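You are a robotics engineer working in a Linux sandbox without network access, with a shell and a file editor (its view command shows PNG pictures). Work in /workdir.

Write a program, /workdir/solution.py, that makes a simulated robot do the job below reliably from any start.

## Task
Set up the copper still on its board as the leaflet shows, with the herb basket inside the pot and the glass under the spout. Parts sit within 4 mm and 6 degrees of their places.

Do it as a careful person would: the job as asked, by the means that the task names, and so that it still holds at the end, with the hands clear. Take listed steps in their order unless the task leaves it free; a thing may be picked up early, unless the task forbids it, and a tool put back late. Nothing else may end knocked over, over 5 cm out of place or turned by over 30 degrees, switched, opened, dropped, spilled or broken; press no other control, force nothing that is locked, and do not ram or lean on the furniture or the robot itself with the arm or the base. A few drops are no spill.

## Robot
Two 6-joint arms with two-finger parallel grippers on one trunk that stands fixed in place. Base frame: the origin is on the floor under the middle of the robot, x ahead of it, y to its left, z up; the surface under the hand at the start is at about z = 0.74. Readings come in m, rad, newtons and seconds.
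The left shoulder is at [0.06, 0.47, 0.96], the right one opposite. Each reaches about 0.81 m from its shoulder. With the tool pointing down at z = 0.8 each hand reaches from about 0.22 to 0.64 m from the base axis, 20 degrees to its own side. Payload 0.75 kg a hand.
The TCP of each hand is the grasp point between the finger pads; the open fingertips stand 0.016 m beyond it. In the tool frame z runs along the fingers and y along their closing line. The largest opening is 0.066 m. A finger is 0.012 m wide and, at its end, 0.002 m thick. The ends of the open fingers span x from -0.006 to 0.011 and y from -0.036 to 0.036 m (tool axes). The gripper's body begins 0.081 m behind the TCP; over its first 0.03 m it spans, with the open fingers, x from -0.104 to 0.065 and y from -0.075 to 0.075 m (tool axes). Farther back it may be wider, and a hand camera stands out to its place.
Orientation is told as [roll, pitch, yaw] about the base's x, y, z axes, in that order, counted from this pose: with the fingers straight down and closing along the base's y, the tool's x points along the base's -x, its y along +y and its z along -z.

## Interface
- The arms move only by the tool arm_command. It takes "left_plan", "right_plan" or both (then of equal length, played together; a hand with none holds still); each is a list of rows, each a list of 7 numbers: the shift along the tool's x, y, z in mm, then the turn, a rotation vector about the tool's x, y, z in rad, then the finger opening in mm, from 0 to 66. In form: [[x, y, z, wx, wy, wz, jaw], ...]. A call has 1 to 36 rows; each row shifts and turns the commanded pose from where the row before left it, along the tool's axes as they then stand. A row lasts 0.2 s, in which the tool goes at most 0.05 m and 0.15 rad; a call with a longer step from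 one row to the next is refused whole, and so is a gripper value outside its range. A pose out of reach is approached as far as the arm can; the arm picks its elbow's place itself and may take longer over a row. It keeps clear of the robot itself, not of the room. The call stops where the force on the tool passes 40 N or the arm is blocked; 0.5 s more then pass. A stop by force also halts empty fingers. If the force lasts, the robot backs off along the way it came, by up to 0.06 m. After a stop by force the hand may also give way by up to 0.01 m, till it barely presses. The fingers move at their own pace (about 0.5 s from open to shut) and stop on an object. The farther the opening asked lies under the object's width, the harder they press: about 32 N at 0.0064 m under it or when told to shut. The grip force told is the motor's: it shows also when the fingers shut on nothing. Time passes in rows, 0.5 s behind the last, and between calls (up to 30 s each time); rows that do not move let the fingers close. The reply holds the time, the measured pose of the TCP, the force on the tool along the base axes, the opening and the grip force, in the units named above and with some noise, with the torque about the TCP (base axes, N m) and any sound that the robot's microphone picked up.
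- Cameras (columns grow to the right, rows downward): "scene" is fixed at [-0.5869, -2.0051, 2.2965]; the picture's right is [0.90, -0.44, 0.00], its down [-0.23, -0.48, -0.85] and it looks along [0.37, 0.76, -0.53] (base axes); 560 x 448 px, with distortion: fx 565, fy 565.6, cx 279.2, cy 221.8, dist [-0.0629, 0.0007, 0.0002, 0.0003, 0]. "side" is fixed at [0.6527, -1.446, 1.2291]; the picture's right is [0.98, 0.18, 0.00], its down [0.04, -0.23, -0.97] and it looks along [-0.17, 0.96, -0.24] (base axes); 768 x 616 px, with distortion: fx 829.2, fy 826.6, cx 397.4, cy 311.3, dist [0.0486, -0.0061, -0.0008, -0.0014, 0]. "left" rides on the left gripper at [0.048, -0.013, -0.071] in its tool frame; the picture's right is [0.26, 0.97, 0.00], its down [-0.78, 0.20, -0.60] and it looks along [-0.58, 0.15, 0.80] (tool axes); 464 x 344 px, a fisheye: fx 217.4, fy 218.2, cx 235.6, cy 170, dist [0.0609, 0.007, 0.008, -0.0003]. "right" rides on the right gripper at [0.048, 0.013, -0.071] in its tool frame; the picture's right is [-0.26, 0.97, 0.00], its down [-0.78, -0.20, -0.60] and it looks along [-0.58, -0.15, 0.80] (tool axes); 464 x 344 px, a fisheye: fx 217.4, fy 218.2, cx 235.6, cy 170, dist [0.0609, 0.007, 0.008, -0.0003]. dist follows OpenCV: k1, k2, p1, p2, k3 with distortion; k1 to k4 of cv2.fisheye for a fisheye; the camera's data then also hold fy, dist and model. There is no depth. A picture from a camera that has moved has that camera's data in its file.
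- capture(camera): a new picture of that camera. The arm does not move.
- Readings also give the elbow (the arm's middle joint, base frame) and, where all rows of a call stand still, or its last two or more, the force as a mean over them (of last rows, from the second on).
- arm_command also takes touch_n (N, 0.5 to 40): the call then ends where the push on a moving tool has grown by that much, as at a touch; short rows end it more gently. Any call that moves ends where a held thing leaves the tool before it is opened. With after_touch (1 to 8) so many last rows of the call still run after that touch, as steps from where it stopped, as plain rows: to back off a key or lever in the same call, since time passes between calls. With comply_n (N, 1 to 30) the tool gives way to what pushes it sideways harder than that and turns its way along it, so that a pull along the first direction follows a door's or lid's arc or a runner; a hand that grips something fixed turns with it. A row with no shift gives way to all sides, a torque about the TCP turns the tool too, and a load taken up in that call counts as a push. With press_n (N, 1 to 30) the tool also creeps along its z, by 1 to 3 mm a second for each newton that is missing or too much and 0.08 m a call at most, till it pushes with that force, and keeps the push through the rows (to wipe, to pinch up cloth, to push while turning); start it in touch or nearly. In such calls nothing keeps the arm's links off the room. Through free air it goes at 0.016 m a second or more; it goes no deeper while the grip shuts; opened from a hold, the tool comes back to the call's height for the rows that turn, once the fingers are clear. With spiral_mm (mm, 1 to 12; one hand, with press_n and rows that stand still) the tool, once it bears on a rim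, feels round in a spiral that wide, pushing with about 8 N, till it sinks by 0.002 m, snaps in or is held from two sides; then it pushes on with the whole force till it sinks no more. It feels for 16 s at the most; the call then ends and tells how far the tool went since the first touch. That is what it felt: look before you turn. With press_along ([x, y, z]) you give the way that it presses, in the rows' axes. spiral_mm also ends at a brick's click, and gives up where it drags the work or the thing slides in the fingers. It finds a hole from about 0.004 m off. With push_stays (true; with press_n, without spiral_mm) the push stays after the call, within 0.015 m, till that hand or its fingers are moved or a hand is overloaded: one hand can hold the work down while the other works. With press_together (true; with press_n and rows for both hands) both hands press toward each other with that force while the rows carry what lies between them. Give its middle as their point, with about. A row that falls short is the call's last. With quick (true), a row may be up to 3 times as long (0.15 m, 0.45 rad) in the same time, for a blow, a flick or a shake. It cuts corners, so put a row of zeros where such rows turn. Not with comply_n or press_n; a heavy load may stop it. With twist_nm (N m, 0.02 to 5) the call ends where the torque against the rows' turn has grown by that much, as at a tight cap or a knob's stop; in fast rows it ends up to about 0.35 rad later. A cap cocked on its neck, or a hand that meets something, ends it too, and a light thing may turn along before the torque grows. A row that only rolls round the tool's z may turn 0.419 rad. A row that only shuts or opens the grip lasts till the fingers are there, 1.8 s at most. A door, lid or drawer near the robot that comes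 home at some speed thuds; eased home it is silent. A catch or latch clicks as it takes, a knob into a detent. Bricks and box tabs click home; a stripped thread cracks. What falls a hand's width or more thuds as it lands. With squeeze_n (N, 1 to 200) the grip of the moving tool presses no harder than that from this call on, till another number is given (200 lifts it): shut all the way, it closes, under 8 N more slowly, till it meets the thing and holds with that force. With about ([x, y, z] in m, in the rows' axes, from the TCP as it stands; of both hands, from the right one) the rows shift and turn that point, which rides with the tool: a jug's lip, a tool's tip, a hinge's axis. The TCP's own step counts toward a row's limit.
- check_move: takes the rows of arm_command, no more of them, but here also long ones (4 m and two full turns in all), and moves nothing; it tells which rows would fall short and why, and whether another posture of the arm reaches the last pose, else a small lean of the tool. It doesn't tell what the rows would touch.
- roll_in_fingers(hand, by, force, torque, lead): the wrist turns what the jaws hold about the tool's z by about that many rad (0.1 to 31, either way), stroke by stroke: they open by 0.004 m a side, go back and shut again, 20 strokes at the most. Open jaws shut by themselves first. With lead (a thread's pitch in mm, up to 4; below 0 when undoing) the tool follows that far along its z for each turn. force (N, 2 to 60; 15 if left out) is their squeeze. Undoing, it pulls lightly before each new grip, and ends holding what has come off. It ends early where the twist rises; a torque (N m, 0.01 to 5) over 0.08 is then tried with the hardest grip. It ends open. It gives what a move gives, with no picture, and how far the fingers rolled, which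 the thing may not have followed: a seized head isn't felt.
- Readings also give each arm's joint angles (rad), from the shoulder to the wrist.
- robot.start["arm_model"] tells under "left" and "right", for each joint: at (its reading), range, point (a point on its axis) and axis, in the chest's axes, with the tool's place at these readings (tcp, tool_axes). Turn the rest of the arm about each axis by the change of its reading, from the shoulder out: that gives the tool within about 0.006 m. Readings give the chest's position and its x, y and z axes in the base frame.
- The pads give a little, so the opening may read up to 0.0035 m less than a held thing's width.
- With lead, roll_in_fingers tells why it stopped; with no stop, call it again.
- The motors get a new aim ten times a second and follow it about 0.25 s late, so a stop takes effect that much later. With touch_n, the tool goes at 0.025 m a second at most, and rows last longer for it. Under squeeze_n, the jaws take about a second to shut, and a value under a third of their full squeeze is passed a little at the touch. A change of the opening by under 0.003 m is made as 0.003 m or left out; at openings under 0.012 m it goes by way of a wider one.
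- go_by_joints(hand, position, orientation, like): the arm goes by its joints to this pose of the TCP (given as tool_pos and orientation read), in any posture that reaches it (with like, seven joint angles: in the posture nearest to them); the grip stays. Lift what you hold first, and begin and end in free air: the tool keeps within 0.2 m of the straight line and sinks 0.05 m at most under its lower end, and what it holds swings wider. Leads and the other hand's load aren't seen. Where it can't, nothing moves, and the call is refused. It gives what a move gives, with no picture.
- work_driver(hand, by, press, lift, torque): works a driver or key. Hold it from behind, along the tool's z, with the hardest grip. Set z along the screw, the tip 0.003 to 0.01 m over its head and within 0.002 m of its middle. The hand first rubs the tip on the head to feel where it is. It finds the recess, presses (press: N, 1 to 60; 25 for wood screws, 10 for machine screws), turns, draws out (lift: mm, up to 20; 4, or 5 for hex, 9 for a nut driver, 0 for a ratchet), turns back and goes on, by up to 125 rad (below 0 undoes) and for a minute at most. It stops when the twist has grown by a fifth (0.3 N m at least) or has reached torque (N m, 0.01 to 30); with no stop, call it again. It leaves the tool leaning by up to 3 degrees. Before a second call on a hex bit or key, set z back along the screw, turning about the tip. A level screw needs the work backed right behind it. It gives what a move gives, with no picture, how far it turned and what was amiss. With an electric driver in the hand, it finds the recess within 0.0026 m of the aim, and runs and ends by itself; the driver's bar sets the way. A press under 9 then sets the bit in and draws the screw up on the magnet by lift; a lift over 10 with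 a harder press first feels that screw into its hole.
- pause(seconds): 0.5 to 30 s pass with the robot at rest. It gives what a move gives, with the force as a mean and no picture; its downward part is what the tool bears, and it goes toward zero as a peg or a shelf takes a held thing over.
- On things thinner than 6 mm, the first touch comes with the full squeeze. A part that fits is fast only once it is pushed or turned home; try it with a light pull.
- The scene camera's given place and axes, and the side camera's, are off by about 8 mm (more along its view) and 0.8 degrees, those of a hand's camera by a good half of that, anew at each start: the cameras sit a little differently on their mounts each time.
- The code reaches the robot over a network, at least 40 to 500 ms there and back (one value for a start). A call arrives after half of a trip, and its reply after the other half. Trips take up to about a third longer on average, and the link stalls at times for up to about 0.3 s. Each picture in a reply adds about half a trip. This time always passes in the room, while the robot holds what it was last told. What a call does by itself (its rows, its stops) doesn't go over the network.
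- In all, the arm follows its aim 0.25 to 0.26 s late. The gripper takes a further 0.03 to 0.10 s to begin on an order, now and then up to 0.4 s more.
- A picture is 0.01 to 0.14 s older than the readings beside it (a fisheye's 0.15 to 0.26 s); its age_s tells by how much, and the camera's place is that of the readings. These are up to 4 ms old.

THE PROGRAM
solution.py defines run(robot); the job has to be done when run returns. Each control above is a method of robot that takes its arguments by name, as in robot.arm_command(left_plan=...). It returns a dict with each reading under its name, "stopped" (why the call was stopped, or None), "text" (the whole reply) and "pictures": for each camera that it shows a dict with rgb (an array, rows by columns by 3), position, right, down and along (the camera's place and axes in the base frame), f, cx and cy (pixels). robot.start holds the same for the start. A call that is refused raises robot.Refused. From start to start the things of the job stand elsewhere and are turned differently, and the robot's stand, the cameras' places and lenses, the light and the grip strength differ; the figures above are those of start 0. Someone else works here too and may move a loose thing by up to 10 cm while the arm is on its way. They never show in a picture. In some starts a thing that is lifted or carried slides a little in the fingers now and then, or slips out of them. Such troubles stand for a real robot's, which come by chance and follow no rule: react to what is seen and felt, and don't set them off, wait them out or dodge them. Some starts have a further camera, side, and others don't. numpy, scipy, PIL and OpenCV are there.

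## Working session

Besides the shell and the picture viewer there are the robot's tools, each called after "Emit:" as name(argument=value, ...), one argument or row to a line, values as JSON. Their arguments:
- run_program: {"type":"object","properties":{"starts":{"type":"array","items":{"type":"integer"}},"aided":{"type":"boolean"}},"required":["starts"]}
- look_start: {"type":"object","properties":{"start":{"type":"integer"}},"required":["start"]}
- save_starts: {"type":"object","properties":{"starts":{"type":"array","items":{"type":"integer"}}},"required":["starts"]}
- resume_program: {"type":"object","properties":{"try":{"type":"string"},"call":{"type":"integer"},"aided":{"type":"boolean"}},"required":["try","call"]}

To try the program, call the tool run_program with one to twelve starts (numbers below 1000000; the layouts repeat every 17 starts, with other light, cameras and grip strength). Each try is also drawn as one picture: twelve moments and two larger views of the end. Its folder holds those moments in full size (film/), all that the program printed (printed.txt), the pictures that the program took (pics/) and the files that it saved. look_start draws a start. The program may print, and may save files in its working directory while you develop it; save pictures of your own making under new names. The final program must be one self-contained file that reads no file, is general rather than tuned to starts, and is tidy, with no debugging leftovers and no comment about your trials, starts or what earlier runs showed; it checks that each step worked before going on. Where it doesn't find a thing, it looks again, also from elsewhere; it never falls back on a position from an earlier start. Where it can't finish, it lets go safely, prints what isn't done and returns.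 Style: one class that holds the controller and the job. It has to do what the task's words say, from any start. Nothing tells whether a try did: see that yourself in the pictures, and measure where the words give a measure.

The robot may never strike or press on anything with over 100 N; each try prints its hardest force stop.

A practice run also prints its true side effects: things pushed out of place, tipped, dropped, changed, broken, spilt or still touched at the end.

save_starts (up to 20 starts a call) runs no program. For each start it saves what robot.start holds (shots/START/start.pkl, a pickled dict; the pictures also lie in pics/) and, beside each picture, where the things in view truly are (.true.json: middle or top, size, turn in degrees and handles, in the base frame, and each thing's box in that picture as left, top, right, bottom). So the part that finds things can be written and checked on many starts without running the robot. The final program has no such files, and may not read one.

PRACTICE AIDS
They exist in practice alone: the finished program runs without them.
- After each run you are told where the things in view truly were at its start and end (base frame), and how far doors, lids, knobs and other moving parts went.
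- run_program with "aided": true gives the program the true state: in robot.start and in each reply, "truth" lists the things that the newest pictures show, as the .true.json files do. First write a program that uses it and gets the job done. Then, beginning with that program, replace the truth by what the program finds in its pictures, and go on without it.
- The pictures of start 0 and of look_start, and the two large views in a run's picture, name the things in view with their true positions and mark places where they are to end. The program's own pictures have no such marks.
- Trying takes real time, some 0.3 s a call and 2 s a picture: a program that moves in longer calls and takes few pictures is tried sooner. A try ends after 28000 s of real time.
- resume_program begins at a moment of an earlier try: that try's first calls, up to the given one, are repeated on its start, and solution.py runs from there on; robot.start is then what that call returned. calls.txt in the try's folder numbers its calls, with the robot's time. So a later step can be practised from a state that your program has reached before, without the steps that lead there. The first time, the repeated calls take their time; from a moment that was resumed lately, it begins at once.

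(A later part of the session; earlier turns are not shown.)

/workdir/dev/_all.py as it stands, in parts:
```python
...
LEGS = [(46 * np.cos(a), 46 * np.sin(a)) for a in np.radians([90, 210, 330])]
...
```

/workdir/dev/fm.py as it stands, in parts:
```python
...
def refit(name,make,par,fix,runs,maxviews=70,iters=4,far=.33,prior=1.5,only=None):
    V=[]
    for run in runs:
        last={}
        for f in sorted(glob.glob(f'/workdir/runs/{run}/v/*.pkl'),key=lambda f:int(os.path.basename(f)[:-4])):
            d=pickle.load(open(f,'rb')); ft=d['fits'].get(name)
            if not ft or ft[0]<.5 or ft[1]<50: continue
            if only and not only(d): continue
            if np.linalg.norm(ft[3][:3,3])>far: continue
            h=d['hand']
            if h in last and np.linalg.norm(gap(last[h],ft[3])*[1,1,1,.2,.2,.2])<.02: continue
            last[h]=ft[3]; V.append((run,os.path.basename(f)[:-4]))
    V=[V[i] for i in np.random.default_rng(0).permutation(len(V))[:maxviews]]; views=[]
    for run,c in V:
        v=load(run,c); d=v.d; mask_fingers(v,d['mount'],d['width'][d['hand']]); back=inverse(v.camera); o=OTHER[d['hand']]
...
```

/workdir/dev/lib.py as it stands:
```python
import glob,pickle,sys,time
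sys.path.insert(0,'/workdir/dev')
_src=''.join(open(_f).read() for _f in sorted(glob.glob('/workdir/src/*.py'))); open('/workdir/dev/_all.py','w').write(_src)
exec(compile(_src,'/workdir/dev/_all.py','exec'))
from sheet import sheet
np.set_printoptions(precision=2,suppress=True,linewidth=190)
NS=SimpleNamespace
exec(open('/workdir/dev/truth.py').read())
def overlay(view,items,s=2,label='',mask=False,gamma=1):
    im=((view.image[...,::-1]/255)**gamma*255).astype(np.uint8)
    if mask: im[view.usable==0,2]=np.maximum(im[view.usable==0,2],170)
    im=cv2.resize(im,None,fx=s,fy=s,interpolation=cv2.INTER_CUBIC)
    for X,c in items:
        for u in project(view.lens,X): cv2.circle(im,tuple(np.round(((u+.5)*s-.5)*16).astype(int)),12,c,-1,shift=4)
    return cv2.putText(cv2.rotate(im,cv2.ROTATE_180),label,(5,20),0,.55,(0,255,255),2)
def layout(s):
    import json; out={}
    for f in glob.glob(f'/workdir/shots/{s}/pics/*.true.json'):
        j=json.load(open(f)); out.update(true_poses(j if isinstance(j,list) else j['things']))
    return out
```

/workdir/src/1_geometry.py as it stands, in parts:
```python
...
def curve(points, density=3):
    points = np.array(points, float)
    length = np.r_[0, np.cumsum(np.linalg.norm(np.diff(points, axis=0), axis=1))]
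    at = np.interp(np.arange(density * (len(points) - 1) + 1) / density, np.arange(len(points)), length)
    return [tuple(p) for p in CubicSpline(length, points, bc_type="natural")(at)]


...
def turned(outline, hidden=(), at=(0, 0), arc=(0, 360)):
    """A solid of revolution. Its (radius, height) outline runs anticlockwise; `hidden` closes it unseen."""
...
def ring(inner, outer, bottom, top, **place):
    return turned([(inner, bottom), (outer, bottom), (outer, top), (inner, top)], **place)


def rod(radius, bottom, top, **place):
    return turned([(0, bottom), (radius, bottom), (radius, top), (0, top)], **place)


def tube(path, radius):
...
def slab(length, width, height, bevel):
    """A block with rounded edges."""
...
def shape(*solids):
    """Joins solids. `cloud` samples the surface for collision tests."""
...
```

Emit:
run_program(
  starts=[13,12,16,6],
  aided=true,
)

```text
start 13: the program ran to its end; ended at 2434 s after 1173 calls; force stops 0; side effects: none; picture: runs/012_start13/film.png
truly, at the start (base frame, m): still board middle [0.438, -0.027, 0.798], turned -89.0 degrees; spirit burner middle [0.306, 0.216, 0.761], turned 60.0 degrees; still trivet middle [0.357, 0.347, 0.773], turned -174.0 degrees; copper still pot middle [0.514, 0.26, 0.792], turned -59.0 degrees; herb basket middle [0.64, 0.105, 0.772], turned 2.0 degrees; onion shaped still head middle [0.523, 0.412, 0.791], turned 97.0 degrees; little green glass middle [0.3, -0.078, 0.767], turned 74.0 degrees; worm cooler middle [0.464, -0.497, 0.788], turned -6.0 degrees; swan neck pipe middle [0.665, -0.231, 0.82], turned -84.0 degrees; dial thermometer middle [0.357, -0.221, 0.761], turned -39.0 degrees; thermometer holder middle [0.465, -0.235, 0.753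], turned -90.0 degrees
truly, at the end (base frame, m): still board middle [0.438, -0.027, 0.798], turned -89.0 degrees; spirit burner middle [0.455, 0.051, 0.779], turned 129.0 degrees; still trivet middle [0.454, 0.051, 0.791], turned 151.0 degrees; copper still pot middle [0.455, 0.051, 0.868], turned -80.0 degrees; herb basket middle [0.455, 0.051, 0.914], turned -49.0 degrees; onion shaped still head middle [0.455, 0.052, 0.959], turned 86.0 degrees; little green glass middle [0.385, -0.109, 0.785], turned -157.0 degrees; worm cooler middle [0.464, -0.497, 0.788], turned -6.0 degrees; swan neck pipe middle [0.665, -0.231, 0.82], turned -84.0 degrees; dial thermometer middle [0.357, -0.221, 0.761], turned -39.0 degrees; thermometer holder middle [0.465, -0.235, 0.753], turned -90.0 degrees
Trouble with the burner: the right arm was stopped
Trouble with the basket: the basket is not where it was
Trouble with the basket: the basket is not where it was
Trouble with the basket: the basket is not where it was
Trouble with the head: the head does not go into its seat
Trouble with the glass: the glass is not where it was
Trouble with the glass: the glass is nowhere to be seen
Trouble with the glass: the glass is nowhere to be seen
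Trouble with the glass: the glass is nowhere to be seen
Trouble with the glass: the glass is nowhere to be seen
Trouble with the glass: the glass is nowhere to be seen
Trouble with the glass: the glass is nowhere to be seen
Trouble with the glass: the glass is nowhere to be seen
Trouble with the glass: the glass is nowhere to be seen
Trouble with the glass: the glass is nowhere to be seen
Trouble with the glass: the glass is nowhere to be seen
Trouble with the glass: the glass is nowhere to be seen
Trouble with the glass: the glass is nowhere to be seen
", line 1876, in build
    self.install(name)
    ~~~~~~~~~~~~^^^^^^
  File "solution.py", line 1917, in g
    try: r=f(B,*a,**k)
           ~^^^^^^^^^^
  File "solution.py", line 1869, in install
    raise Failure(f"the {name} is not in its place")
<run_path>.Failure: the glass is not in its place

home: 5 wall 2091

start 12: the program ran to its end; ended at 2048 s after 982 calls; force stops 0; side effects: none; picture: runs/012_start12/film.png
truly, at the start (base frame, m): still board middle [0.472, -0.06, 0.798], turned -90.0 degrees; spirit burner middle [0.372, 0.265, 0.761], turned 126.0 degrees; still trivet middle [0.609, 0.335, 0.773], turned -169.0 degrees; copper still pot middle [0.489, 0.183, 0.792], turned -81.0 degrees; herb basket middle [0.451, 0.345, 0.772], turned -101.0 degrees; onion shaped still head middle [0.65, 0.129, 0.791], turned -51.0 degrees; little green glass middle [0.329, -0.056, 0.767], turned -9.0 degrees; worm cooler middle [0.317, -0.319, 0.788], turned 157.0 degrees; swan neck pipe middle [0.556, -0.41, 0.82], turned -100.0 degrees; dial thermometer middle [0.613, -0.115, 0.761], turned 2.0 degrees; pipe rest middle [0.555, -0.414, 0.791], turned -100.0 degrees
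truly, at the end (base frame, m): still board middle [0.472, -0.06, 0.798], turned -90.0 degrees; spirit burner middle [0.49, 0.018, 0.779], turned 7.0 degrees; still trivet middle [0.49, 0.019, 0.791], turned 150.0 degrees; copper still pot middle [0.491, 0.019, 0.868], turned -59.0 degrees; herb basket middle [0.491, 0.019, 0.914], turned -17.0 degrees; onion shaped still head middle [0.492, 0.019, 0.959], turned -82.0 degrees; little green glass middle [0.417, -0.142, 0.785], turned -54.0 degrees; worm cooler middle [0.473, -0.142, 0.888], turned -90.0 degrees; swan neck pipe middle [0.509, -0.71, 0.753], turned -156.0 degrees; dial thermometer middle [0.613, -0.115, 0.761], turned 2.0 degrees; thermometer holder middle [0.465, -0.285, 0.753], turned -90.0 degrees; pipe rest middle [0.553, -0.425, 0.791], turned -101.0 degrees
Trouble with the pipe: the pipe is not where it was
Trouble with the pipe: the pipe is not where it was
Trouble with the pipe: the pipe is nowhere to be seen
Trouble with the pipe: the pipe is nowhere to be seen
Trouble with the pipe: the pipe is nowhere to be seen
Trouble with the pipe: the pipe is nowhere to be seen
Trouble with the pipe: the pipe is nowhere to be seen
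Trouble with the pipe: the pipe is nowhere to be seen
Trouble with the pipe: the pipe is nowhere to be seen
Trouble with the pipe: the pipe is nowhere to be seen
Trouble with the pipe: the pipe is nowhere to be seen
Trouble with the pipe: the pipe is nowhere to be seen
Trouble with the pipe: the pipe is nowhere to be seen
y", line 1876, in build
    self.install(name)
    ~~~~~~~~~~~~^^^^^^
  File "solution.py", line 1917, in g
    try: r=f(B,*a,**k)
           ~^^^^^^^^^^
  File "solution.py", line 1869, in install
    raise Failure(f"the {name} is not in its place")
<run_path>.Failure: the pipe is not in its place

home: 7 wall 1775

start 16: the program ran to its end; ended at 2353 s after 1060 calls; force stops 0; side effects: none; picture: runs/012_start16/film.png
truly, at the start (base frame, m): still board middle [0.477, -0.045, 0.798], turned -92.0 degrees; spirit burner middle [0.623, 0.108, 0.761], turned -122.0 degrees; still trivet middle [0.411, 0.397, 0.773], turned -60.0 degrees; copper still pot middle [0.476, 0.195, 0.792], turned -85.0 degrees; herb basket middle [0.32, 0.091, 0.772], turned 75.0 degrees; onion shaped still head middle [0.586, 0.354, 0.791], turned -171.0 degrees; little green glass middle [0.365, -0.316, 0.767], turned -85.0 degrees; worm cooler middle [0.404, -0.452, 0.788], turned -18.0 degrees; swan neck pipe middle [0.594, -0.377, 0.82], turned -101.0 degrees; dial thermometer middle [0.292, -0.27, 0.761], turned 137.0 degrees; thermometer holder middle [0.465, -0.285, 0.753], turned -90.0 degrees; pipe rest middle [0.594, -0.382, 0.791], turned -101.0 degrees
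truly, at the end (base frame, m): still board middle [0.477, -0.045, 0.798], turned -92.0 degrees; spirit burner middle [0.498, 0.032, 0.779], turned -121.0 degrees; still trivet middle [0.498, 0.032, 0.791], turned 148.0 degrees; copper still pot middle [0.499, 0.031, 0.868], turned -57.0 degrees; herb basket middle [0.5, 0.03, 0.914], turned 174.0 degrees; onion shaped still head middle [0.499, 0.031, 0.959], turned -165.0 degrees; little green glass middle [0.42, -0.124, 0.785], turned -116.0 degrees; worm cooler middle [0.556, -0.272, 0.794], turned -36.0 degrees; swan neck pipe middle [0.594, -0.377, 0.82], turned -101.0 degrees; dial thermometer middle [0.292, -0.27, 0.761], turned 137.0 degrees; thermometer holder middle [0.463, -0.242, 0.753], turned -92.0 degrees
Trouble with the cooler: the right arm was stopped
Trouble with the cooler: the cooler is nowhere to be seen
Trouble with the cooler: the cooler is nowhere to be seen
Trouble with the cooler: the cooler is nowhere to be seen
Trouble with the cooler: the cooler is nowhere to be seen
Trouble with the cooler: the cooler is nowhere to be seen
Trouble with the cooler: the cooler is nowhere to be seen
Trouble with the cooler: the cooler is nowhere to be seen
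Trouble with the cooler: the cooler is nowhere to be seen
Trouble with the cooler: the cooler is nowhere to be seen
Trouble with the cooler: the cooler is nowhere to be seen
Trouble with the cooler: the cooler is nowhere to be seen
Trouble with the cooler: the cooler is nowhere to be seen
, line 1876, in build
    self.install(name)
    ~~~~~~~~~~~~^^^^^^
  File "solution.py", line 1917, in g
    try: r=f(B,*a,**k)
           ~^^^^^^^^^^
  File "solution.py", line 1869, in install
    raise Failure(f"the {name} is not in its place")
<run_path>.Failure: the cooler is not in its place

home: 0 wall 1996

start 6: the program ran to its end; ended at 791 s after 399 calls; force stops 0; side effects: none; picture: runs/012_start6/film.png
truly, at the start (base frame, m): still board middle [0.487, -0.122, 0.798], turned -86.0 degrees; spirit burner middle [0.561, 0.362, 0.761], turned 150.0 degrees; still trivet middle [0.354, 0.275, 0.773], turned 8.0 degrees; copper still pot middle [0.533, 0.155, 0.792], turned -4.0 degrees; herb basket middle [0.313, 0.073, 0.772], turned 103.0 degrees; onion shaped still head middle [0.698, 0.218, 0.791], turned 40.0 degrees; little green glass middle [0.415, 0.097, 0.767], turned 156.0 degrees; worm cooler middle [0.468, -0.506, 0.788], turned 167.0 degrees; swan neck pipe middle [0.607, -0.425, 0.82], turned -97.0 degrees; dial thermometer middle [0.385, -0.354, 0.761], turned 55.0 degrees; thermometer holder middle [0.465, -0.335, 0.753], turned -90.0 degrees; pipe rest middle [0.607, -0.43, 0.791], turned -97.0 degrees
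truly, at the end (base frame, m): still board middle [0.487, -0.122, 0.798], turned -86.0 degrees; spirit burner middle [0.499, -0.043, 0.779], turned 41.0 degrees; still trivet middle [0.5, -0.044, 0.791], turned -86.0 degrees; copper still pot middle [0.5, -0.045, 0.868], turned -67.0 degrees; herb basket middle [0.501, -0.045, 0.914], turned 55.0 degrees; onion shaped still head middle [0.5, -0.045, 0.959], turned 42.0 degrees; little green glass middle [0.415, 0.097, 0.767], turned 156.0 degrees; worm cooler middle [0.468, -0.506, 0.788], turned 167.0 degrees; swan neck pipe middle [0.607, -0.425, 0.82], turned -97.0 degrees; dial thermometer middle [0.385, -0.354, 0.761], turned 55.0 degrees; thermometer holder middle [0.465, -0.335, 0.753], turned -90.0 degrees; leaflet middle [0.84, -0.074, 0.873], turned -86.0 degrees
Trouble with the glass: the glass is not where it was
Trouble with the glass: the glass is not where it was
Trouble with the glass: the glass is not where it was
Trouble with the glass: the glass is not where it was
Trouble with the glass: the glass is not where it was
Trouble with the glass: the glass is not where it was
Trouble with the glass: the glass is not where it was
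", line 1876, in build
    self.install(name)
    ~~~~~~~~~~~~^^^^^^
  File "solution.py", line 1917, in g
    try: r=f(B,*a,**k)
           ~^^^^^^^^^^
  File "solution.py", line 1869, in install
    raise Failure(f"the {name} is not in its place")
<run_path>.Failure: the glass is not in its place

home: 5 wall 762
```

```bash
cd /workdir; for s in 13 12 16 6; do echo "#### $s"; grep -E "=====|MOVED|!!|FAIL in (pick|insert|drive|inspect|travel|watch)" runs/012_start$s/log.txt | cut -c1-190 | head -32; done
```

```text
#### 13
46 t100 ===== burner wall 114
69 t166    !! None ['right hand out of reach, approached as far as the arm can: row 21 (row 21: the arm would meet the other arm; short by 0.01 m and 0.07 rad)']
69 t166   FAIL in drive Failure('the right arm was stopped')
69 t166   FAIL in drive Failure('the right arm was stopped')
69 t166   FAIL in watch Failure('the right arm was stopped')
69 t166   FAIL in insert Failure('the right arm was stopped')
94 t203 ===== trivet wall 212
161 t292 ===== pot wall 313
194 t346 ===== basket wall 372
200 t360   FAIL in pick Lost('the basket is not where it was')
214 t391   FAIL in pick Lost('the basket is not where it was')
228 t422   FAIL in pick Lost('the basket is not where it was')
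283 t503 ===== head wall 513
366 t612   FAIL in insert Failure('the head does not go into its seat')
425 t681 ===== glass wall 743
493 t777   FAIL in insert Lost('the glass is not where it was')
#### 12
46 t97 ===== burner wall 117
81 t177 ===== trivet wall 190
116 t236 ===== pot wall 256
149 t288 ===== basket wall 315
191 t355 ===== head wall 391
218 t406    MOVED basket (2.0 0.0 0.0) yaw 0.0 tilt 0
227 t412 ===== glass wall 454
273 t483 ===== cooler wall 533
333 t566 ===== pipe wall 635
342 t586   FAIL in pick Lost('the pipe is not where it was')
363 t622   FAIL in pick Lost('the pipe is not where it was')
366 t632    !! None ['heard: thud']
368 t636    MOVED rest (-2.0 -11.0 0.0) yaw -1.0 tilt 0
#### 16
46 t104 ===== burner wall 117
86 t184 ===== trivet wall 189
139 t279 ===== pot wall 292
196 t365 ===== basket wall 391
239 t441 ===== head wall 470
316 t553 ===== glass wall 602
364 t630 ===== cooler wall 686
385 t685    !! stopped in row 10 (right hand): the held thing left the tool; the commanded pose is now the measured one ['stopped in row 10 (right hand): the held thing left the tool; the co
385 t685   FAIL in drive Failure('the right arm was stopped')
385 t685   FAIL in drive Failure('the right arm was stopped')
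385 t685   FAIL in insert Failure('the right arm was stopped')
390 t696    MOVED holder (-2.0 43.0 0.0) yaw -2.0 tilt 0
#### 6
46 t100 ===== burner wall 120
82 t172 ===== trivet wall 185
132 t255 ===== pot wall 271
173 t322 ===== basket wall 343
225 t403 ===== head wall 427
273 t484 ===== glass wall 513
284 t507   FAIL in pick Lost('the glass is not where it was')
302 t551   FAIL in pick Lost('the glass is not where it was')
319 t593   FAIL in pick Lost('the glass is not where it was')
336 t636   FAIL in pick Lost('the glass is not where it was')
353 t679   FAIL in pick Lost('the glass is not where it was')
372 t725   FAIL in pick Lost('the glass is not where it was')
390 t768   FAIL in pick Lost('the glass is not where it was')
```

```bash
cd /workdir; sed -i 's/FAIL in drive.*//' runs/012*/log.txt; L(){ awk -v a=$2 -v b=$3 '$1>=a && $1<=b' runs/012_start$1/log.txt | cut -c1-175; }; echo 12; L 12 333 372; echo 16; L 16 364 392; echo 13; L 13 194 202; L 13 470 495; L 6 273 286
```

```text
12
333 t566  look l boar84 pot93 head77 cool68 rest73 pipe87 | seat (-0.5 -0.1 0.9) yaw 0.1 lean 0.8 | true z840 tilt 0 d(-2.8 -2.8 1.4)
333 t566 ===== pipe wall 635
333 t566 PICK right pipe tilt 68 at (52.0 0.0 119.0) from (56.8 -33.9 75.2) q (0.4 0.4 2.2 -2.4 0.8 1.2)
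336 t582  look r rest94 pipe62 cool77 lean 0.4 | true z752 tilt 0 d(-1.4 -3.8 -0.1)
338 t584  look r pipe?53 rest92 lean 0.4 | true z752 tilt 0 d(-1.4 -3.8 -0.1)
339 t584  look r pipe57 rest91 lean 0.7 | true z752 tilt 0 d(-0.4 -2.6 0.4)
341 t586  look r pipe?53 rest93 lean 0.7 | true z752 tilt 0 d(-0.4 -2.5 0.4)
342 t586  look r pipe?55 rest91 lean 0.7 | true z752 tilt 0 d(-0.4 -2.6 0.3)
342 t586   FAIL in pick Lost('the pipe is not where it was')
342 t586   FAIL in advance Lost('the pipe is not where it was')
342 t586 RECOVER
343 t588   jaw l 66 -> 65.8 F 0.1
344 t589   jaw r 41 -> 40.6 F 0.1
345 t596 FIND_AGAIN pipe
347 t600  look r rest69
347 t600   watch az 42 dip 57 d 0.27
349 t603  look r boar76 cool64 rest61 ther68
349 t603   watch az -47 dip 64 d 0.27
351 t604  look r boar83 cool67 rest64 ther64
351 t604   watch az -47 dip 64 d 0.27
351 t604 PICK right pipe tilt 68 at (52.0 0.0 119.0) from (56.7 -33.9 75.3) q (0.4 0.4 2.2 -2.3 0.8 1.2)
353 t614  look r rest95 pipe?55 lean 0.1 | true z752 tilt 0 d(-1.9 -3.5 0.7)
354 t614  look r rest94 pipe61 lean 1.8 | true z752 tilt 0 d(-3.9 -5.1 -1.1)
356 t616  look r pipe60 rest93 lean 3.9 | true z752 tilt 0 d(-2.8 -2.2 0.1)
358 t618  look r pipe55 rest94 lean 4.7 | true z752 tilt 0 d(-1.7 -1.7 0.1)
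362 t622  look r pipe?47 rest94 lean 4.7 | true z752 tilt 0 d(-1.6 -1.6 0.1)
363 t622  look r pipe?53 rest94 lean 4.7 | true z752 tilt 0 d(-1.6 -1.6 0.0)
363 t622   FAIL in pick Lost('the pipe is not where it was')
363 t622   FAIL in advance Lost('the pipe is not where it was')
363 t622 RECOVER
364 t624   jaw l 66 -> 65.8 F 0.0
365 t625   jaw r 40 -> 40.0 F 0.1
366 t632    !! None ['heard: thud']
366 t632 FIND_AGAIN pipe
368 t636    MOVED rest (-2.0 -11.0 0.0) yaw -1.0 tilt 0
368 t636  look r rest?42
368 t636   watch az 42 dip 57 d 0.27
370 t640  look r boar82 cool64 rest?42 ther62
370 t640   watch az -47 dip 64 d 0.27
372 t641  look r boar76 cool69 rest?43 ther62
372 t641   watch az -47 dip 64 d 0.27
16
364 t630  look l boar85 pot89 head73 rest84 pipe77 triv90 cool74 glas82 ther69 | seat (-0.8 1.2 1.9) lean 0.5 | true z758 tilt 0 d(-0.6 -7.9 2.6)
364 t630 ===== cooler wall 686
366 t638  look r rest82 pipe82 cool61 lean 0.1 | true z740 tilt 0 d(-0.6 -9.6 0.6)
366 t638   watch az -110 dip 46 d 0.17
368 t642  look r cool64 rest84 lean 0.2 | true z740 tilt 0 d(-0.8 -9.4 0.6)
368 t642   watch az -18 dip 57 d 0.17
370 t646  look r cool63 rest92 lean 0.2 | true z740 tilt 0 d(-0.5 -8.8 0.6)
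370 t646   watch az -50 dip 46 d 0.17
372 t652  look r cool65 rest72 pipe87 hold88 lean 0.3 | true z740 tilt 0 d(-0.7 -9.9 0.6)
372 t652   watch az 42 dip 57 d 0.17
372 t652 PICK right cooler tilt 22 at (0.0 0.0 90.0) from (40.9 -44.5 74.0) q (-0.1 0.3 1.9 0.4 1.1 -2.3)
375 t670  look r rest81 pipe79 cool76 boar90 hold88 glas57 lean 0.3 | true z740 tilt 0 d(-0.5 -10.5 0.6)
377 t673  look r cool70 rest90 pipe69 boar88 head79 glas61 lean 0.3 | true z740 tilt 0 d(-0.6 -10.7 0.7)
379 t675  look r cool63 rest96 pipe76 boar84 pot79 glas64 lean 0.3 | true z740 tilt 0 d(-0.7 -10.7 0.7)
381 t677  look r cool55 rest98 boar92 glas69 lean 0.3 | true z740 tilt 0 d(-0.6 -10.7 0.7)
382 t679   jaw r 0 -> 17.5 F 27.1
384 t681  look r cool58 rest98 pipe72 boar94 | grip (-0.4 0.7 90.5) w17.5 lean 0.6 | true z759 tilt 0 d(-1.2 -10.1 0.3)
384 t681 INSERT right cooler
385 t685    !! stopped in row 10 (right hand): the held thing left the tool; the commanded pose is now the measured one ['stopped in row 10 (right hand): the held thing left t
385 t685   
385 t685   
385 t685   FAIL in insert Failure('the right arm was stopped')
385 t685   FAIL in advance Failure('the right arm was stopped')
385 t685 RECOVER
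386 t686   jaw l 66 -> 66.1 F 0.0
387 t688   jaw r 14 -> 14.0 F 0.0
388 t692    drive r 1 err (-0.9 -2.3 7.9) 1.3deg F(3.3 -0.8 3.4)
388 t692 FIND_AGAIN cooler
389 t696    drive r 1 err (1.4 1.0 6.1) 0.8deg F(-2.2 -0.4 -1.1)
390 t696    MOVED holder (-2.0 43.0 0.0) yaw -2.0 tilt 0
390 t696  look r boar91 rest81 pipe67 hold?25
390 t696   watch az 42 dip 57 d 0.27
391 t700    drive r 1 err (5.0 4.0 6.3) 1.2deg F(8.4 7.3 1.9)
392 t700  look r boar74 rest65 pipe76 pot76 triv91 hold?14
392 t700   watch az -42 dip 54 d 0.27
13
194 t346  look r boar84 pot81 triv88 rest81 pipe81 hold88 | seat (-1.0 0.3 0.7) lean 0.7 | true z816 tilt 0 d(0.6 -1.9 0.4)
194 t346 ===== basket wall 372
194 t346 PICK left basket tilt 68 at (0.0 0.0 59.0) from (64.3 10.1 74.0) q (0.4 1.0 1.3 2.1 0.5 -2.3)
197 t358  look l boar81 pot77 triv76 bask72 rest74 pipe82 cool85 lean 0.0 | true z740 tilt 0 d(2.8 -4.4 -0.3)
199 t360  look l boar86 bask?53 rest78 pipe83 cool94 lean 0.0 | true z740 tilt 0 d(2.8 -4.4 -0.3)
200 t360  look l boar85 bask?53 rest77 pipe82 cool94 lean 0.0 | true z740 tilt 0 d(2.7 -4.4 -0.3)
200 t360   FAIL in pick Lost('the basket is not where it was')
200 t360   FAIL in advance Lost('the basket is not where it was')
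200 t360 RECOVER
201 t362   jaw l 44 -> 44.0 F 0.1
470 t757  look l boar80 pot88 head56 triv73 pipe71 glas62 ther73 | grip (-0.5 -1.0 44.5) w41.1 | seat (-2.2 0.8 11.8) lean 0.5 | true z768 tilt 1 d(-0.0 -2.3 2.4)
475 t763  look r boar?48 triv82 glas67 ther70 | grip (-0.4 -1.0 44.4) w41.1 | seat (0.7 0.4 7.9) lean 0.2 | true z764 tilt 0 d(1.9 -1.7 2.4)
476 t763  look l boar81 pot90 head55 triv74 pipe78 glas?52 | grip (-0.4 -1.0 44.4) w41.1 | seat (0.7 0.4 7.9) lean 0.2 | true z764 tilt 0 d(1.9 -1.7 2.4)
476 t763 LOWER right glass
478 t765  look r boar65 triv83 glas?41 ther75 | grip (-0.4 -1.0 44.4) w41.1 | seat (1.7 0.5 2.3) lean 0.3 | true z758 tilt 0 d(1.9 -2.6 2.8)
479 t765  look l boar82 pot91 head57 triv76 pipe79 glas60 | grip (-0.4 -1.1 44.2) w41.1 | seat (1.3 0.5 2.4) lean 0.1 | true z758 tilt 0 d(1.6 -2.6 2.9)
484 t771  look r boar70 triv81 glas60 ther80 | grip (-0.4 -1.0 44.3) w41.1 | seat (-0.1 0.6 10.6) lean 0.4 | true z767 tilt 0 d(1.1 -2.6 2.1)
485 t771  look l boar83 pot90 head59 triv76 pipe72 glas63 | grip (-0.4 -1.1 44.5) w41.1 | seat (-0.3 0.6 10.4) lean 0.4 | true z767 tilt 0 d(0.9 -2.6 1.9)
485 t771 LOWER right glass
487 t773  look r boar66 triv85 glas?47 ther83 | grip (-0.4 -1.1 44.5) w41.1 | seat (0.8 0.6 2.1) lean 0.3 | true z759 tilt 0 d(1.0 -2.5 1.6)
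488 t773  look l boar82 pot91 head?55 triv77 pipe74 glas?54 | grip (-0.4 -1.1 44.5) w41.1 | seat (0.8 0.6 2.1) lean 0.3 | true z759 tilt 0 d(1.0 -2.5 1.6)
491 t777  look r boar67 triv80 glas?47 ther75 | grip (-0.4 -1.1 44.5) w41.1 | seat (0.0 0.9 10.7) lean 0.1 | true z767 tilt 1 d(1.2 -2.2 2.2)
492 t777  look r boar71 triv83 glas?49 ther76 | grip (-0.4 -1.1 44.5) w41.1 | seat (-0.0 0.8 10.7) lean 0.0 | true z767 tilt 1 d(1.2 -2.3 2.3)
493 t777  look r boar71 triv83 glas?49 ther76 | grip (-0.4 -1.1 44.5) w41.1 | seat (-0.0 0.8 10.7) lean 0.0 | true z767 tilt 1 d(1.2 -2.3 2.3)
493 t777   FAIL in insert Lost('the glass is not where it was')
493 t777   FAIL in advance Lost('the glass is not where it was')
493 t777 RECOVER
494 t779   jaw l 66 -> 65.9 F 0.0
273 t484  look r pot77 head61 pipe89 | seat (-0.5 -0.2 1.9) lean 0.9 | true z908 tilt 0 d(6.2 -6.5 0.0)
273 t484 ===== glass wall 513
273 t484 PICK right glass tilt 38 at (0.0 0.0 46.0) from (42.2 9.1 74.0) q (1.0 0.9 1.1 -0.1 0.5 0.2)
276 t499  look r boar81 pot64 triv73 glas73 lean 0.0 | true z740 tilt 0 d(7.1 -6.1 0.6)
278 t501  look r boar63 triv86 glas64 lean 0.0 | true z740 tilt 0 d(7.1 -6.1 0.6)
280 t503  look r boar62 triv62 glas56 lean 0.0 | true z740 tilt 0 d(7.1 -6.1 0.6)
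283 t507  look r glas?49 lean 0.0 | true z740 tilt 0 d(7.1 -6.1 0.6)
284 t507  look r glas?54 lean 0.0 | true z740 tilt 0 d(7.1 -6.1 0.6)
284 t507   FAIL in pick Lost('the glass is not where it was')
284 t507   FAIL in advance Lost('the glass is not where it was')
284 t507 RECOVER
285 t508   jaw l 49 -> 48.9 F 0.0
286 t510   jaw r 66 -> 65.7 F 0.0
```

```bash
cd /workdir/dev; export OMP_NUM_THREADS=1; python v.py 012_start16 384 390n; cp a.png b.png; python v.py 012_start12 342 362; python -c "
import cv2,numpy as np
cv2.imwrite('a.png',np.vstack([cv2.imread('b.png'),cv2.imread('a.png')]))"; sed -n 383,387p ../runs/012_start16/calls.txt | cut -c1-300
```

```text
383 680.9 s arm_command
384 681.1 s capture
385 684.7 s arm_command
386 686.0 s arm_command
387 687.5 s arm_command
```

View /workdir/dev/a.png

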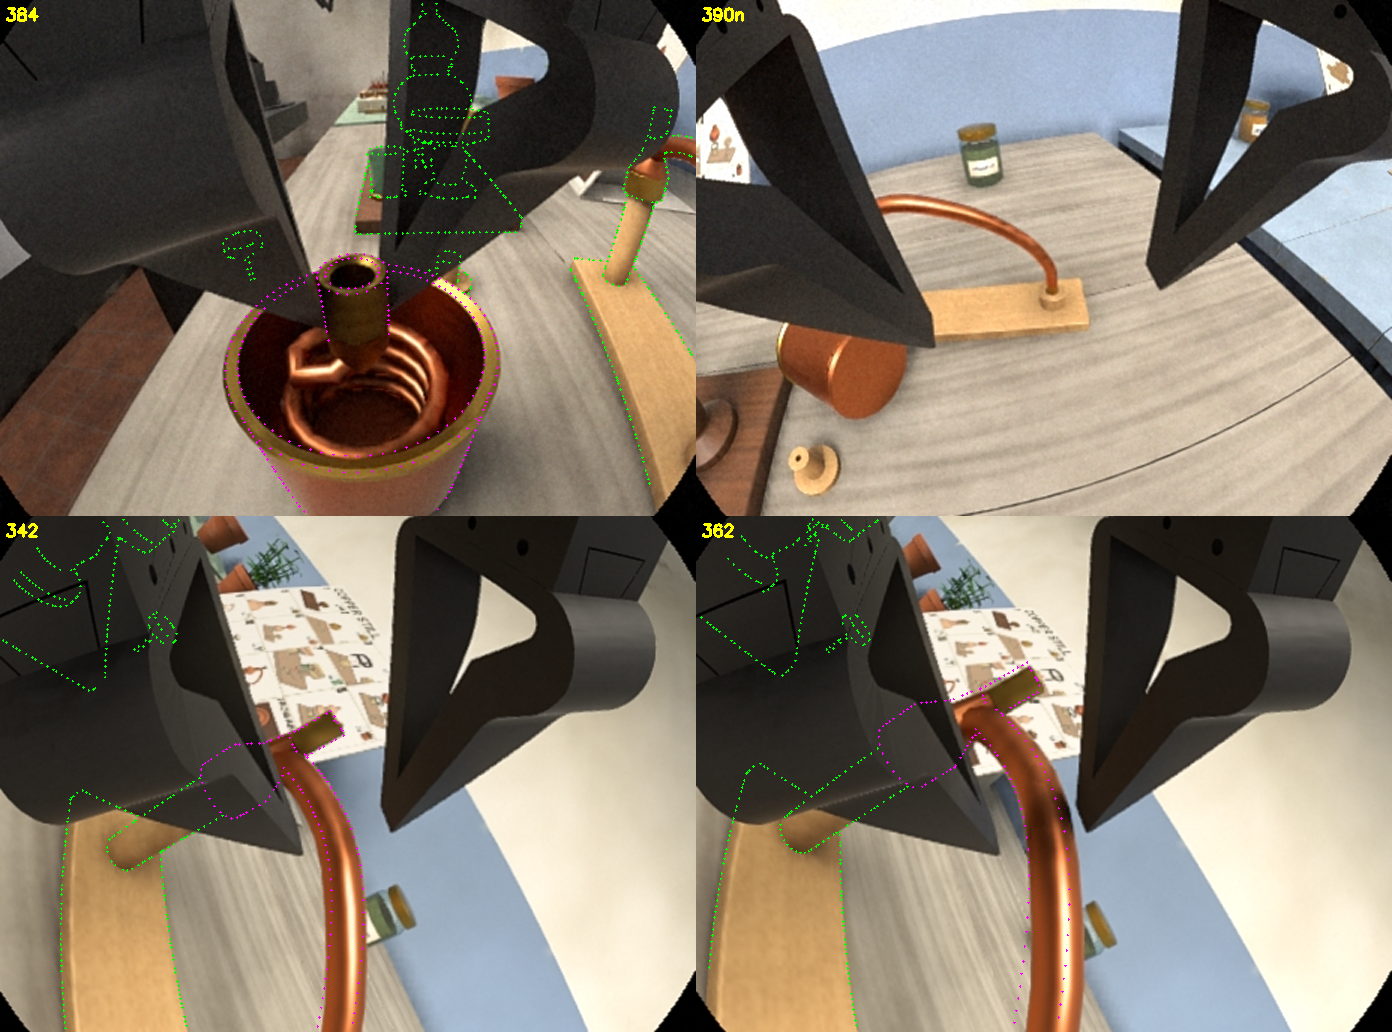

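```bash
cd /workdir/dev; export OMP_NUM_THREADS=1 OPENBLAS_NUM_THREADS=1; sed -i 's/ft\[0\]<.5 or ft\[1\]<50/ft[0]<.42 or ft[1]<40/' fm.py
cat >> fm.py <<'EOF'
import re
def refit_text(name,text,runs,**k):
    par={}
    def a(m):
        key=m.group(1) or f'_{len(par)}'; par[key]=float(m.group(2)); return f'p.{key}'
    code=re.sub(r'~(?:([a-z]\w*)=)?(-?[\d.]+)',a,text); code=re.sub(r'~([a-z]\w*)',r'p.\1',code)
    import io,contextlib; buf=io.StringIO()
    with contextlib.redirect_stdout(buf): par=refit(name,eval('lambda p:'+code),par,[],runs,**k)
    L=buf.getvalue().split('\n'); print(L[0],L[1],L[-3])
    print(re.sub(r'p\.(\w+)',lambda m:f'{round(par[m.group(1)],1):g}',code),flush=True)
EOF
cat > fr.py <<'EOF'
from fm import *
T=dict(
burner="shape(turned([(0,0),(~23,0),(~r=23.9,~1.5),*curve([(~r,~20.6),(~20.2,26),(15,~29.2),(~a=7,~30)]),(~a,~b=35.6),(~c=3,~b),(~c,42),(0,42)]))",
trivet="shape(ring(~42,~50,~z=55,66),*[rod(~l=3.1,0,~z,at=leg) for leg in LEGS])",
pot="shape(turned([(0,0),*curve([(~42.4,0),(~52.5,10),(~58.7,24),(~60.3,38),(~57.1,52),(~47.8,66),(35.6,~76),(~n=25.8,~80)]),(~n,104),(~i=24.2,104)],hidden=[(~i,55),(0,55)]))",
basket="shape(turned([(0,0),(~21,0),(~21,~u=39),(~f=27,~u),(~f,~t=41),(~20.3,~t)],hidden=[(19.5,2),(0,2)]),turned([(0,~k=50),(~r=6.9,~k),(~r,~63.5),(0,64)]))",
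head="shape(turned([(28,0),(~s=30.1,0),*curve([(~s,~15.2),(~38.9,25),(~40,38),(~37.3,51),(~25.5,63),(~16.3,73),(~n=10.5,~78.6)]),(~n,102),(~i=7.8,102)],hidden=[(~i,70),(0,70),(0,45),(28,40)]))",
glass="shape(turned([(0,0),(~17.8,0),(~21.5,55),(~20.3,55)],hidden=[(16.5,7),(0,7)]))",
cooler="shape(turned([(0,0),(~39.6,0),(~39.6,~70.5),(~40.1,~t=73.3),(~36.3,~t)],hidden=[(37,55),(0,55)]),turned([(~o=8.9,~75),(~o,97),(~i=6.7,97)],hidden=[(~i,55),(~o,55)]),tube(curve([(0,-39,~z=11.7),(0,-50,~z),(0,-60,~11),(0,-67,~9),(0,~-72.3,~4)],4),~3.3))",
pipe="shape(turned([(11.8,~b=74.4),(~c=14.8,~b),(~c,~91),(~8.5,103.2),(~6.4,116),(~w=5.9,116.2),(~w,136),(~i=3.2,136)],hidden=[(~i,106),(0,106),(0,92),(11.8,92)]),tube(curve([(4,0,~111.7),(25,0,~117.8),(55,0,~118.8),(90,0,~105.9),(117.3,0,~90),(~149.7,0,60),(~160.5,0,32),(~s=161,0,14)],10),~r=5.2),turned([(0,0),(~r,0),(~r,14)],hidden=[(4,20),(0,20)],at=(~s,0)))",
rest="shape(slab(220,60,~t=12,~2),rod(~10.4,~t,102,at=(~-80.3,0)),ring(~6.7,~12.7,~t,~24.2,at=(~80.5,0)))",
thermometer="shape(turned([(0,~z=33.5),(~r=17,~z),(~r,~40.5),(~16.3,42),(0,42)]),rod(~1.7,0,~z))",
holder="shape(turned([(0,0),(~a=20,0),(~a,~z=4.5),(~b=8.8,~z),(~b,27),(0,27)]))")
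runs=[os.path.basename(r) for r in glob.glob('/workdir/runs/01[1-9]_*')]
if __name__=='__main__':
    for n in sys.argv[1:]: refit_text(n,T[n],runs,iters=6,far=dict(pipe=.3,rest=.3,pot=.28,head=.26,cooler=.26).get(n,.22))
EOF
(python fr.py burner trivet pot basket > /tmp/a.txt 2>&1 & python fr.py head glass cooler pipe rest >/tmp/b.txt 2>&1; wait); cat /tmp/a.txt /tmp/b.txt; python -c "
import cv2,numpy as np
cv2.imwrite('a.png',np.vstack([cv2.imread(f'm_{n}.png')[:500] for n in ('basket','head','glass')]))"
```

```text
burner 45 views 0 support 0.731 step 0.60 5 support 0.753 step 0.07
shape(turned([(0,0),(23.4,0),(24.1,1.2),*curve([(24.1,20.7),(20.1,26),(15,28.8),(7,29.3)]),(7,35.3),(2.9,35.3),(2.9,42),(0,42)]))
trivet 47 views 0 support 0.800 step 0.46 5 support 0.806 step 0.01
shape(ring(42.3,49.9,54.4,66),*[rod(3.3,0,54.4,at=leg) for leg in LEGS])
pot 70 views 0 support 0.694 step 1.25 5 support 0.751 step 0.08
shape(turned([(0,0),*curve([(40.9,0),(53.7,10),(59.3,24),(60.4,38),(57.2,52),(48,66),(35.6,76.2),(26.4,80.4)]),(26.4,104),(24.6,104)],hidden=[(24.6,55),(0,55)]))
basket 38 views 0 support 0.683 step 0.43 5 support 0.731 step 0.27
shape(turned([(0,0),(21.6,0),(20.9,39.6),(27,39.6),(27,40),(20.3,40)],hidden=[(19.5,2),(0,2)]),turned([(0,48.9),(7,48.9),(7,62.4),(0,64)]))
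head 70 views 0 support 0.729 step 0.88 5 support 0.771 step 0.02
shape(turned([(28,0),(30.1,0),*curve([(30.1,16),(38.6,25),(40.2,38),(37.1,51),(25.5,63),(16.2,73),(10.7,79.5)]),(10.7,102),(7.7,102)],hidden=[(7.7,70),(0,70),(0,45),(28,40)]))
glass 33 views 0 support 0.676 step 1.15 5 support 0.816 step 0.01
shape(turned([(0,0),(18,0),(21.8,55),(21.8,55)],hidden=[(16.5,7),(0,7)]))
cooler 62 views 0 support 0.720 step 0.85 5 support 0.858 step 0.35
shape(turned([(0,0),(39.6,0),(39.9,65.9),(41.3,72.2),(36.7,72.2)],hidden=[(37,55),(0,55)]),turned([(9,75),(9,97),(7.5,97)],hidden=[(7.5,55),(9,55)]),tube(curve([(0,-39,9.8),(0,-50,9.8),(0,-60,9.6),(0,-67,8.3),(0,-72.7,4.6)],4),3.5))
pipe 7 views 0 support 0.575 step 1.19 5 support 0.614 step 0.29
shape(turned([(11.8,74.3),(14.7,74.3),(14.7,91.5),(8.2,103.2),(6.2,116),(5.8,116.2),(5.8,136),(3,136)],hidden=[(3,106),(0,106),(0,92),(11.8,92)]),tube(curve([(4,0,110),(25,0,117.2),(55,0,117.8),(90,0,106),(117.3,0,88.2),(150.1,0,60),(160.3,0,32),(161.1,0,14)],10),5.1),turned([(0,0),(5.1,0),(5.1,14)],hidden=[(4,20),(0,20)],at=(161.1,0)))
rest 68 views 0 support 0.740 step 0.76 5 support 0.760 step 0.11
shape(slab(220,60,12.8,3.3),rod(10.6,12.8,102,at=(-79.3,0)),ring(5.7,13,12.8,24.4,at=(80.7,0)))
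```

View /workdir/dev/a.png

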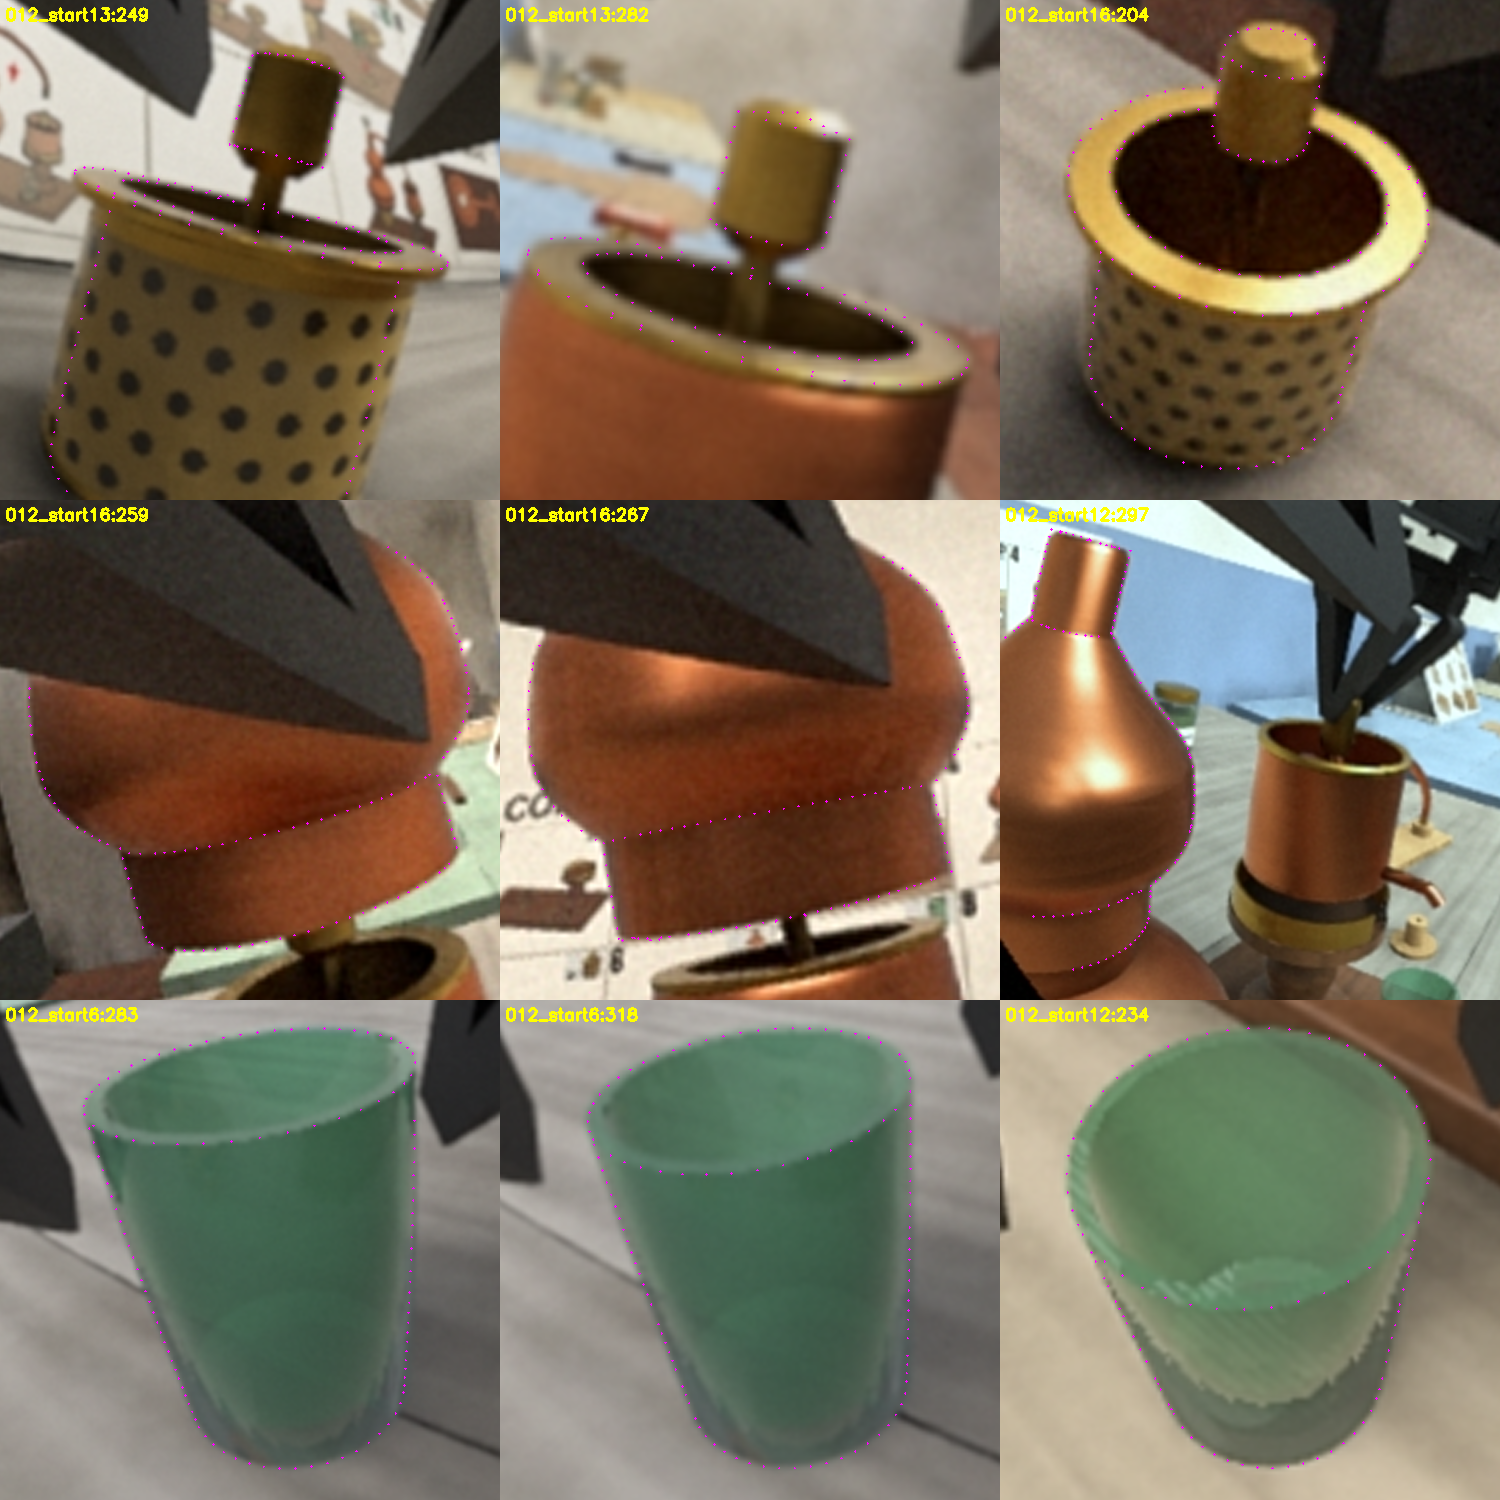

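```bash
cd /workdir/dev; export OMP_NUM_THREADS=1 OPENBLAS_NUM_THREADS=1; python - <<'EOF'
s=open('fr.py').read()
import re
def put(n,t):
    global s
    s=re.sub(r'\n'+n+r'=".*?"',lambda m:'\n'+n+'="'+t+'"',s,1)
put('basket',"shape(turned([(0,0),(~r=22.9,0),(~r,38.6),(~f=27,38.6),(~f,~t=40),(~20.5,~t)],hidden=[(20.5,2),(0,2)]),turned([(~s=2.5,34),(~s,46),(~4.5,46),(~k=7,~49),(~k,~62),(~5,64),(0,64)],hidden=[(0,2),(~s,2)]))")
put('glass',"shape(turned([(0,0),(~18,0),(~21.8,55)],hidden=[(20,55),(16.5,7),(0,7)]))")
put('cooler',"shape(turned([(0,0),(~r=39.7,0),(~r,69.5),(~a=41.3,~70.5),(~a,~t=72.4),(~36.7,~t)],hidden=[(37,55),(0,55)]),turned([(~o=9,~75),(~o,97),(~i=7.2,97)],hidden=[(~i,55),(~o,55)]),tube(curve([(0,-39,~z=10),(0,-50,~z),(0,-60,~9.6),(0,-67,~8.3),(0,~-72.7,~4.6)],4),~3.5))")
put('pipe',"shape(turned([(11.8,~b=74.3),(~c=14.7,~b),(~c,~91.5),(~8.2,103.2),(~6.2,116),(~w=5.8,116.2),(~w,136),(~i=3,136)],hidden=[(~i,106),(0,106),(0,92),(11.8,92)]),tube(curve([(4,0,~110),(25,0,~117.2),(55,0,~117.8),(90,0,~106),(117.3,0,~88.2),(~150.1,0,60),(~160.3,0,32),(~s=161,0,14)],10),~r=5.1),turned([(0,0),(~r,0),(~r,14)],hidden=[(4,20),(0,20)],at=(~s,0)))")
s=s.replace('pipe=.3,','pipe=.4,')
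open('fr.py','w').write(s)
EOF
(python fr.py basket glass cooler > /tmp/a.txt 2>&1 & python fr.py  pipe >/tmp/b.txt 2>&1; wait); cat /tmp/a.txt /tmp/b.txt; python -c "
import cv2,numpy as np
cv2.imwrite('a.png',np.vstack([cv2.imread(f'm_cooler.png')[:500],cv2.imread(f'm_pipe.png')]))"
```

```text
basket 38 views 0 support 0.687 step 0.68 5 support 0.766 step 0.12
shape(turned([(0,0),(23.3,0),(23.3,38.6),(27.2,38.6),(27.2,39.3),(20.5,39.3)],hidden=[(20.5,2),(0,2)]),turned([(2.2,34),(2.2,46),(4.1,46),(7,48.3),(7,61.7),(4.9,64),(0,64)],hidden=[(0,2),(2.2,2)]))
glass 33 views 0 support 0.792 step 0.13 5 support 0.817 step 0.00
shape(turned([(0,0),(18,0),(21.8,55)],hidden=[(20,55),(16.5,7),(0,7)]))
cooler 62 views 0 support 0.803 step 0.45 5 support 0.849 step 0.14
shape(turned([(0,0),(39.8,0),(39.8,69.5),(41.3,72.2),(41.3,72.2),(36.7,72.2)],hidden=[(37,55),(0,55)]),turned([(9,75),(9,97),(7.5,97)],hidden=[(7.5,55),(9,55)]),tube(curve([(0,-39,9.9),(0,-50,9.9),(0,-60,9.7),(0,-67,8.6),(0,-72.9,4.9)],4),3.5))
pipe 70 views 0 support 0.706 step 0.98 5 support 0.739 step 0.14
shape(turned([(11.8,73.9),(14.6,73.9),(14.6,92.2),(8.8,103.2),(6.4,116),(6,116.2),(6,136),(4.1,136)],hidden=[(4.1,106),(0,106),(0,92),(11.8,92)]),tube(curve([(4,0,111.4),(25,0,118.3),(55,0,119.1),(90,0,106.9),(117.3,0,89.8),(149.7,0,60),(160.7,0,32),(160,0,14)],10),4.8),turned([(0,0),(4.8,0),(4.8,14)],hidden=[(4,20),(0,20)],at=(160,0)))<stdin>:5: DeprecationWarning: 'count' is passed as positional argument
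```

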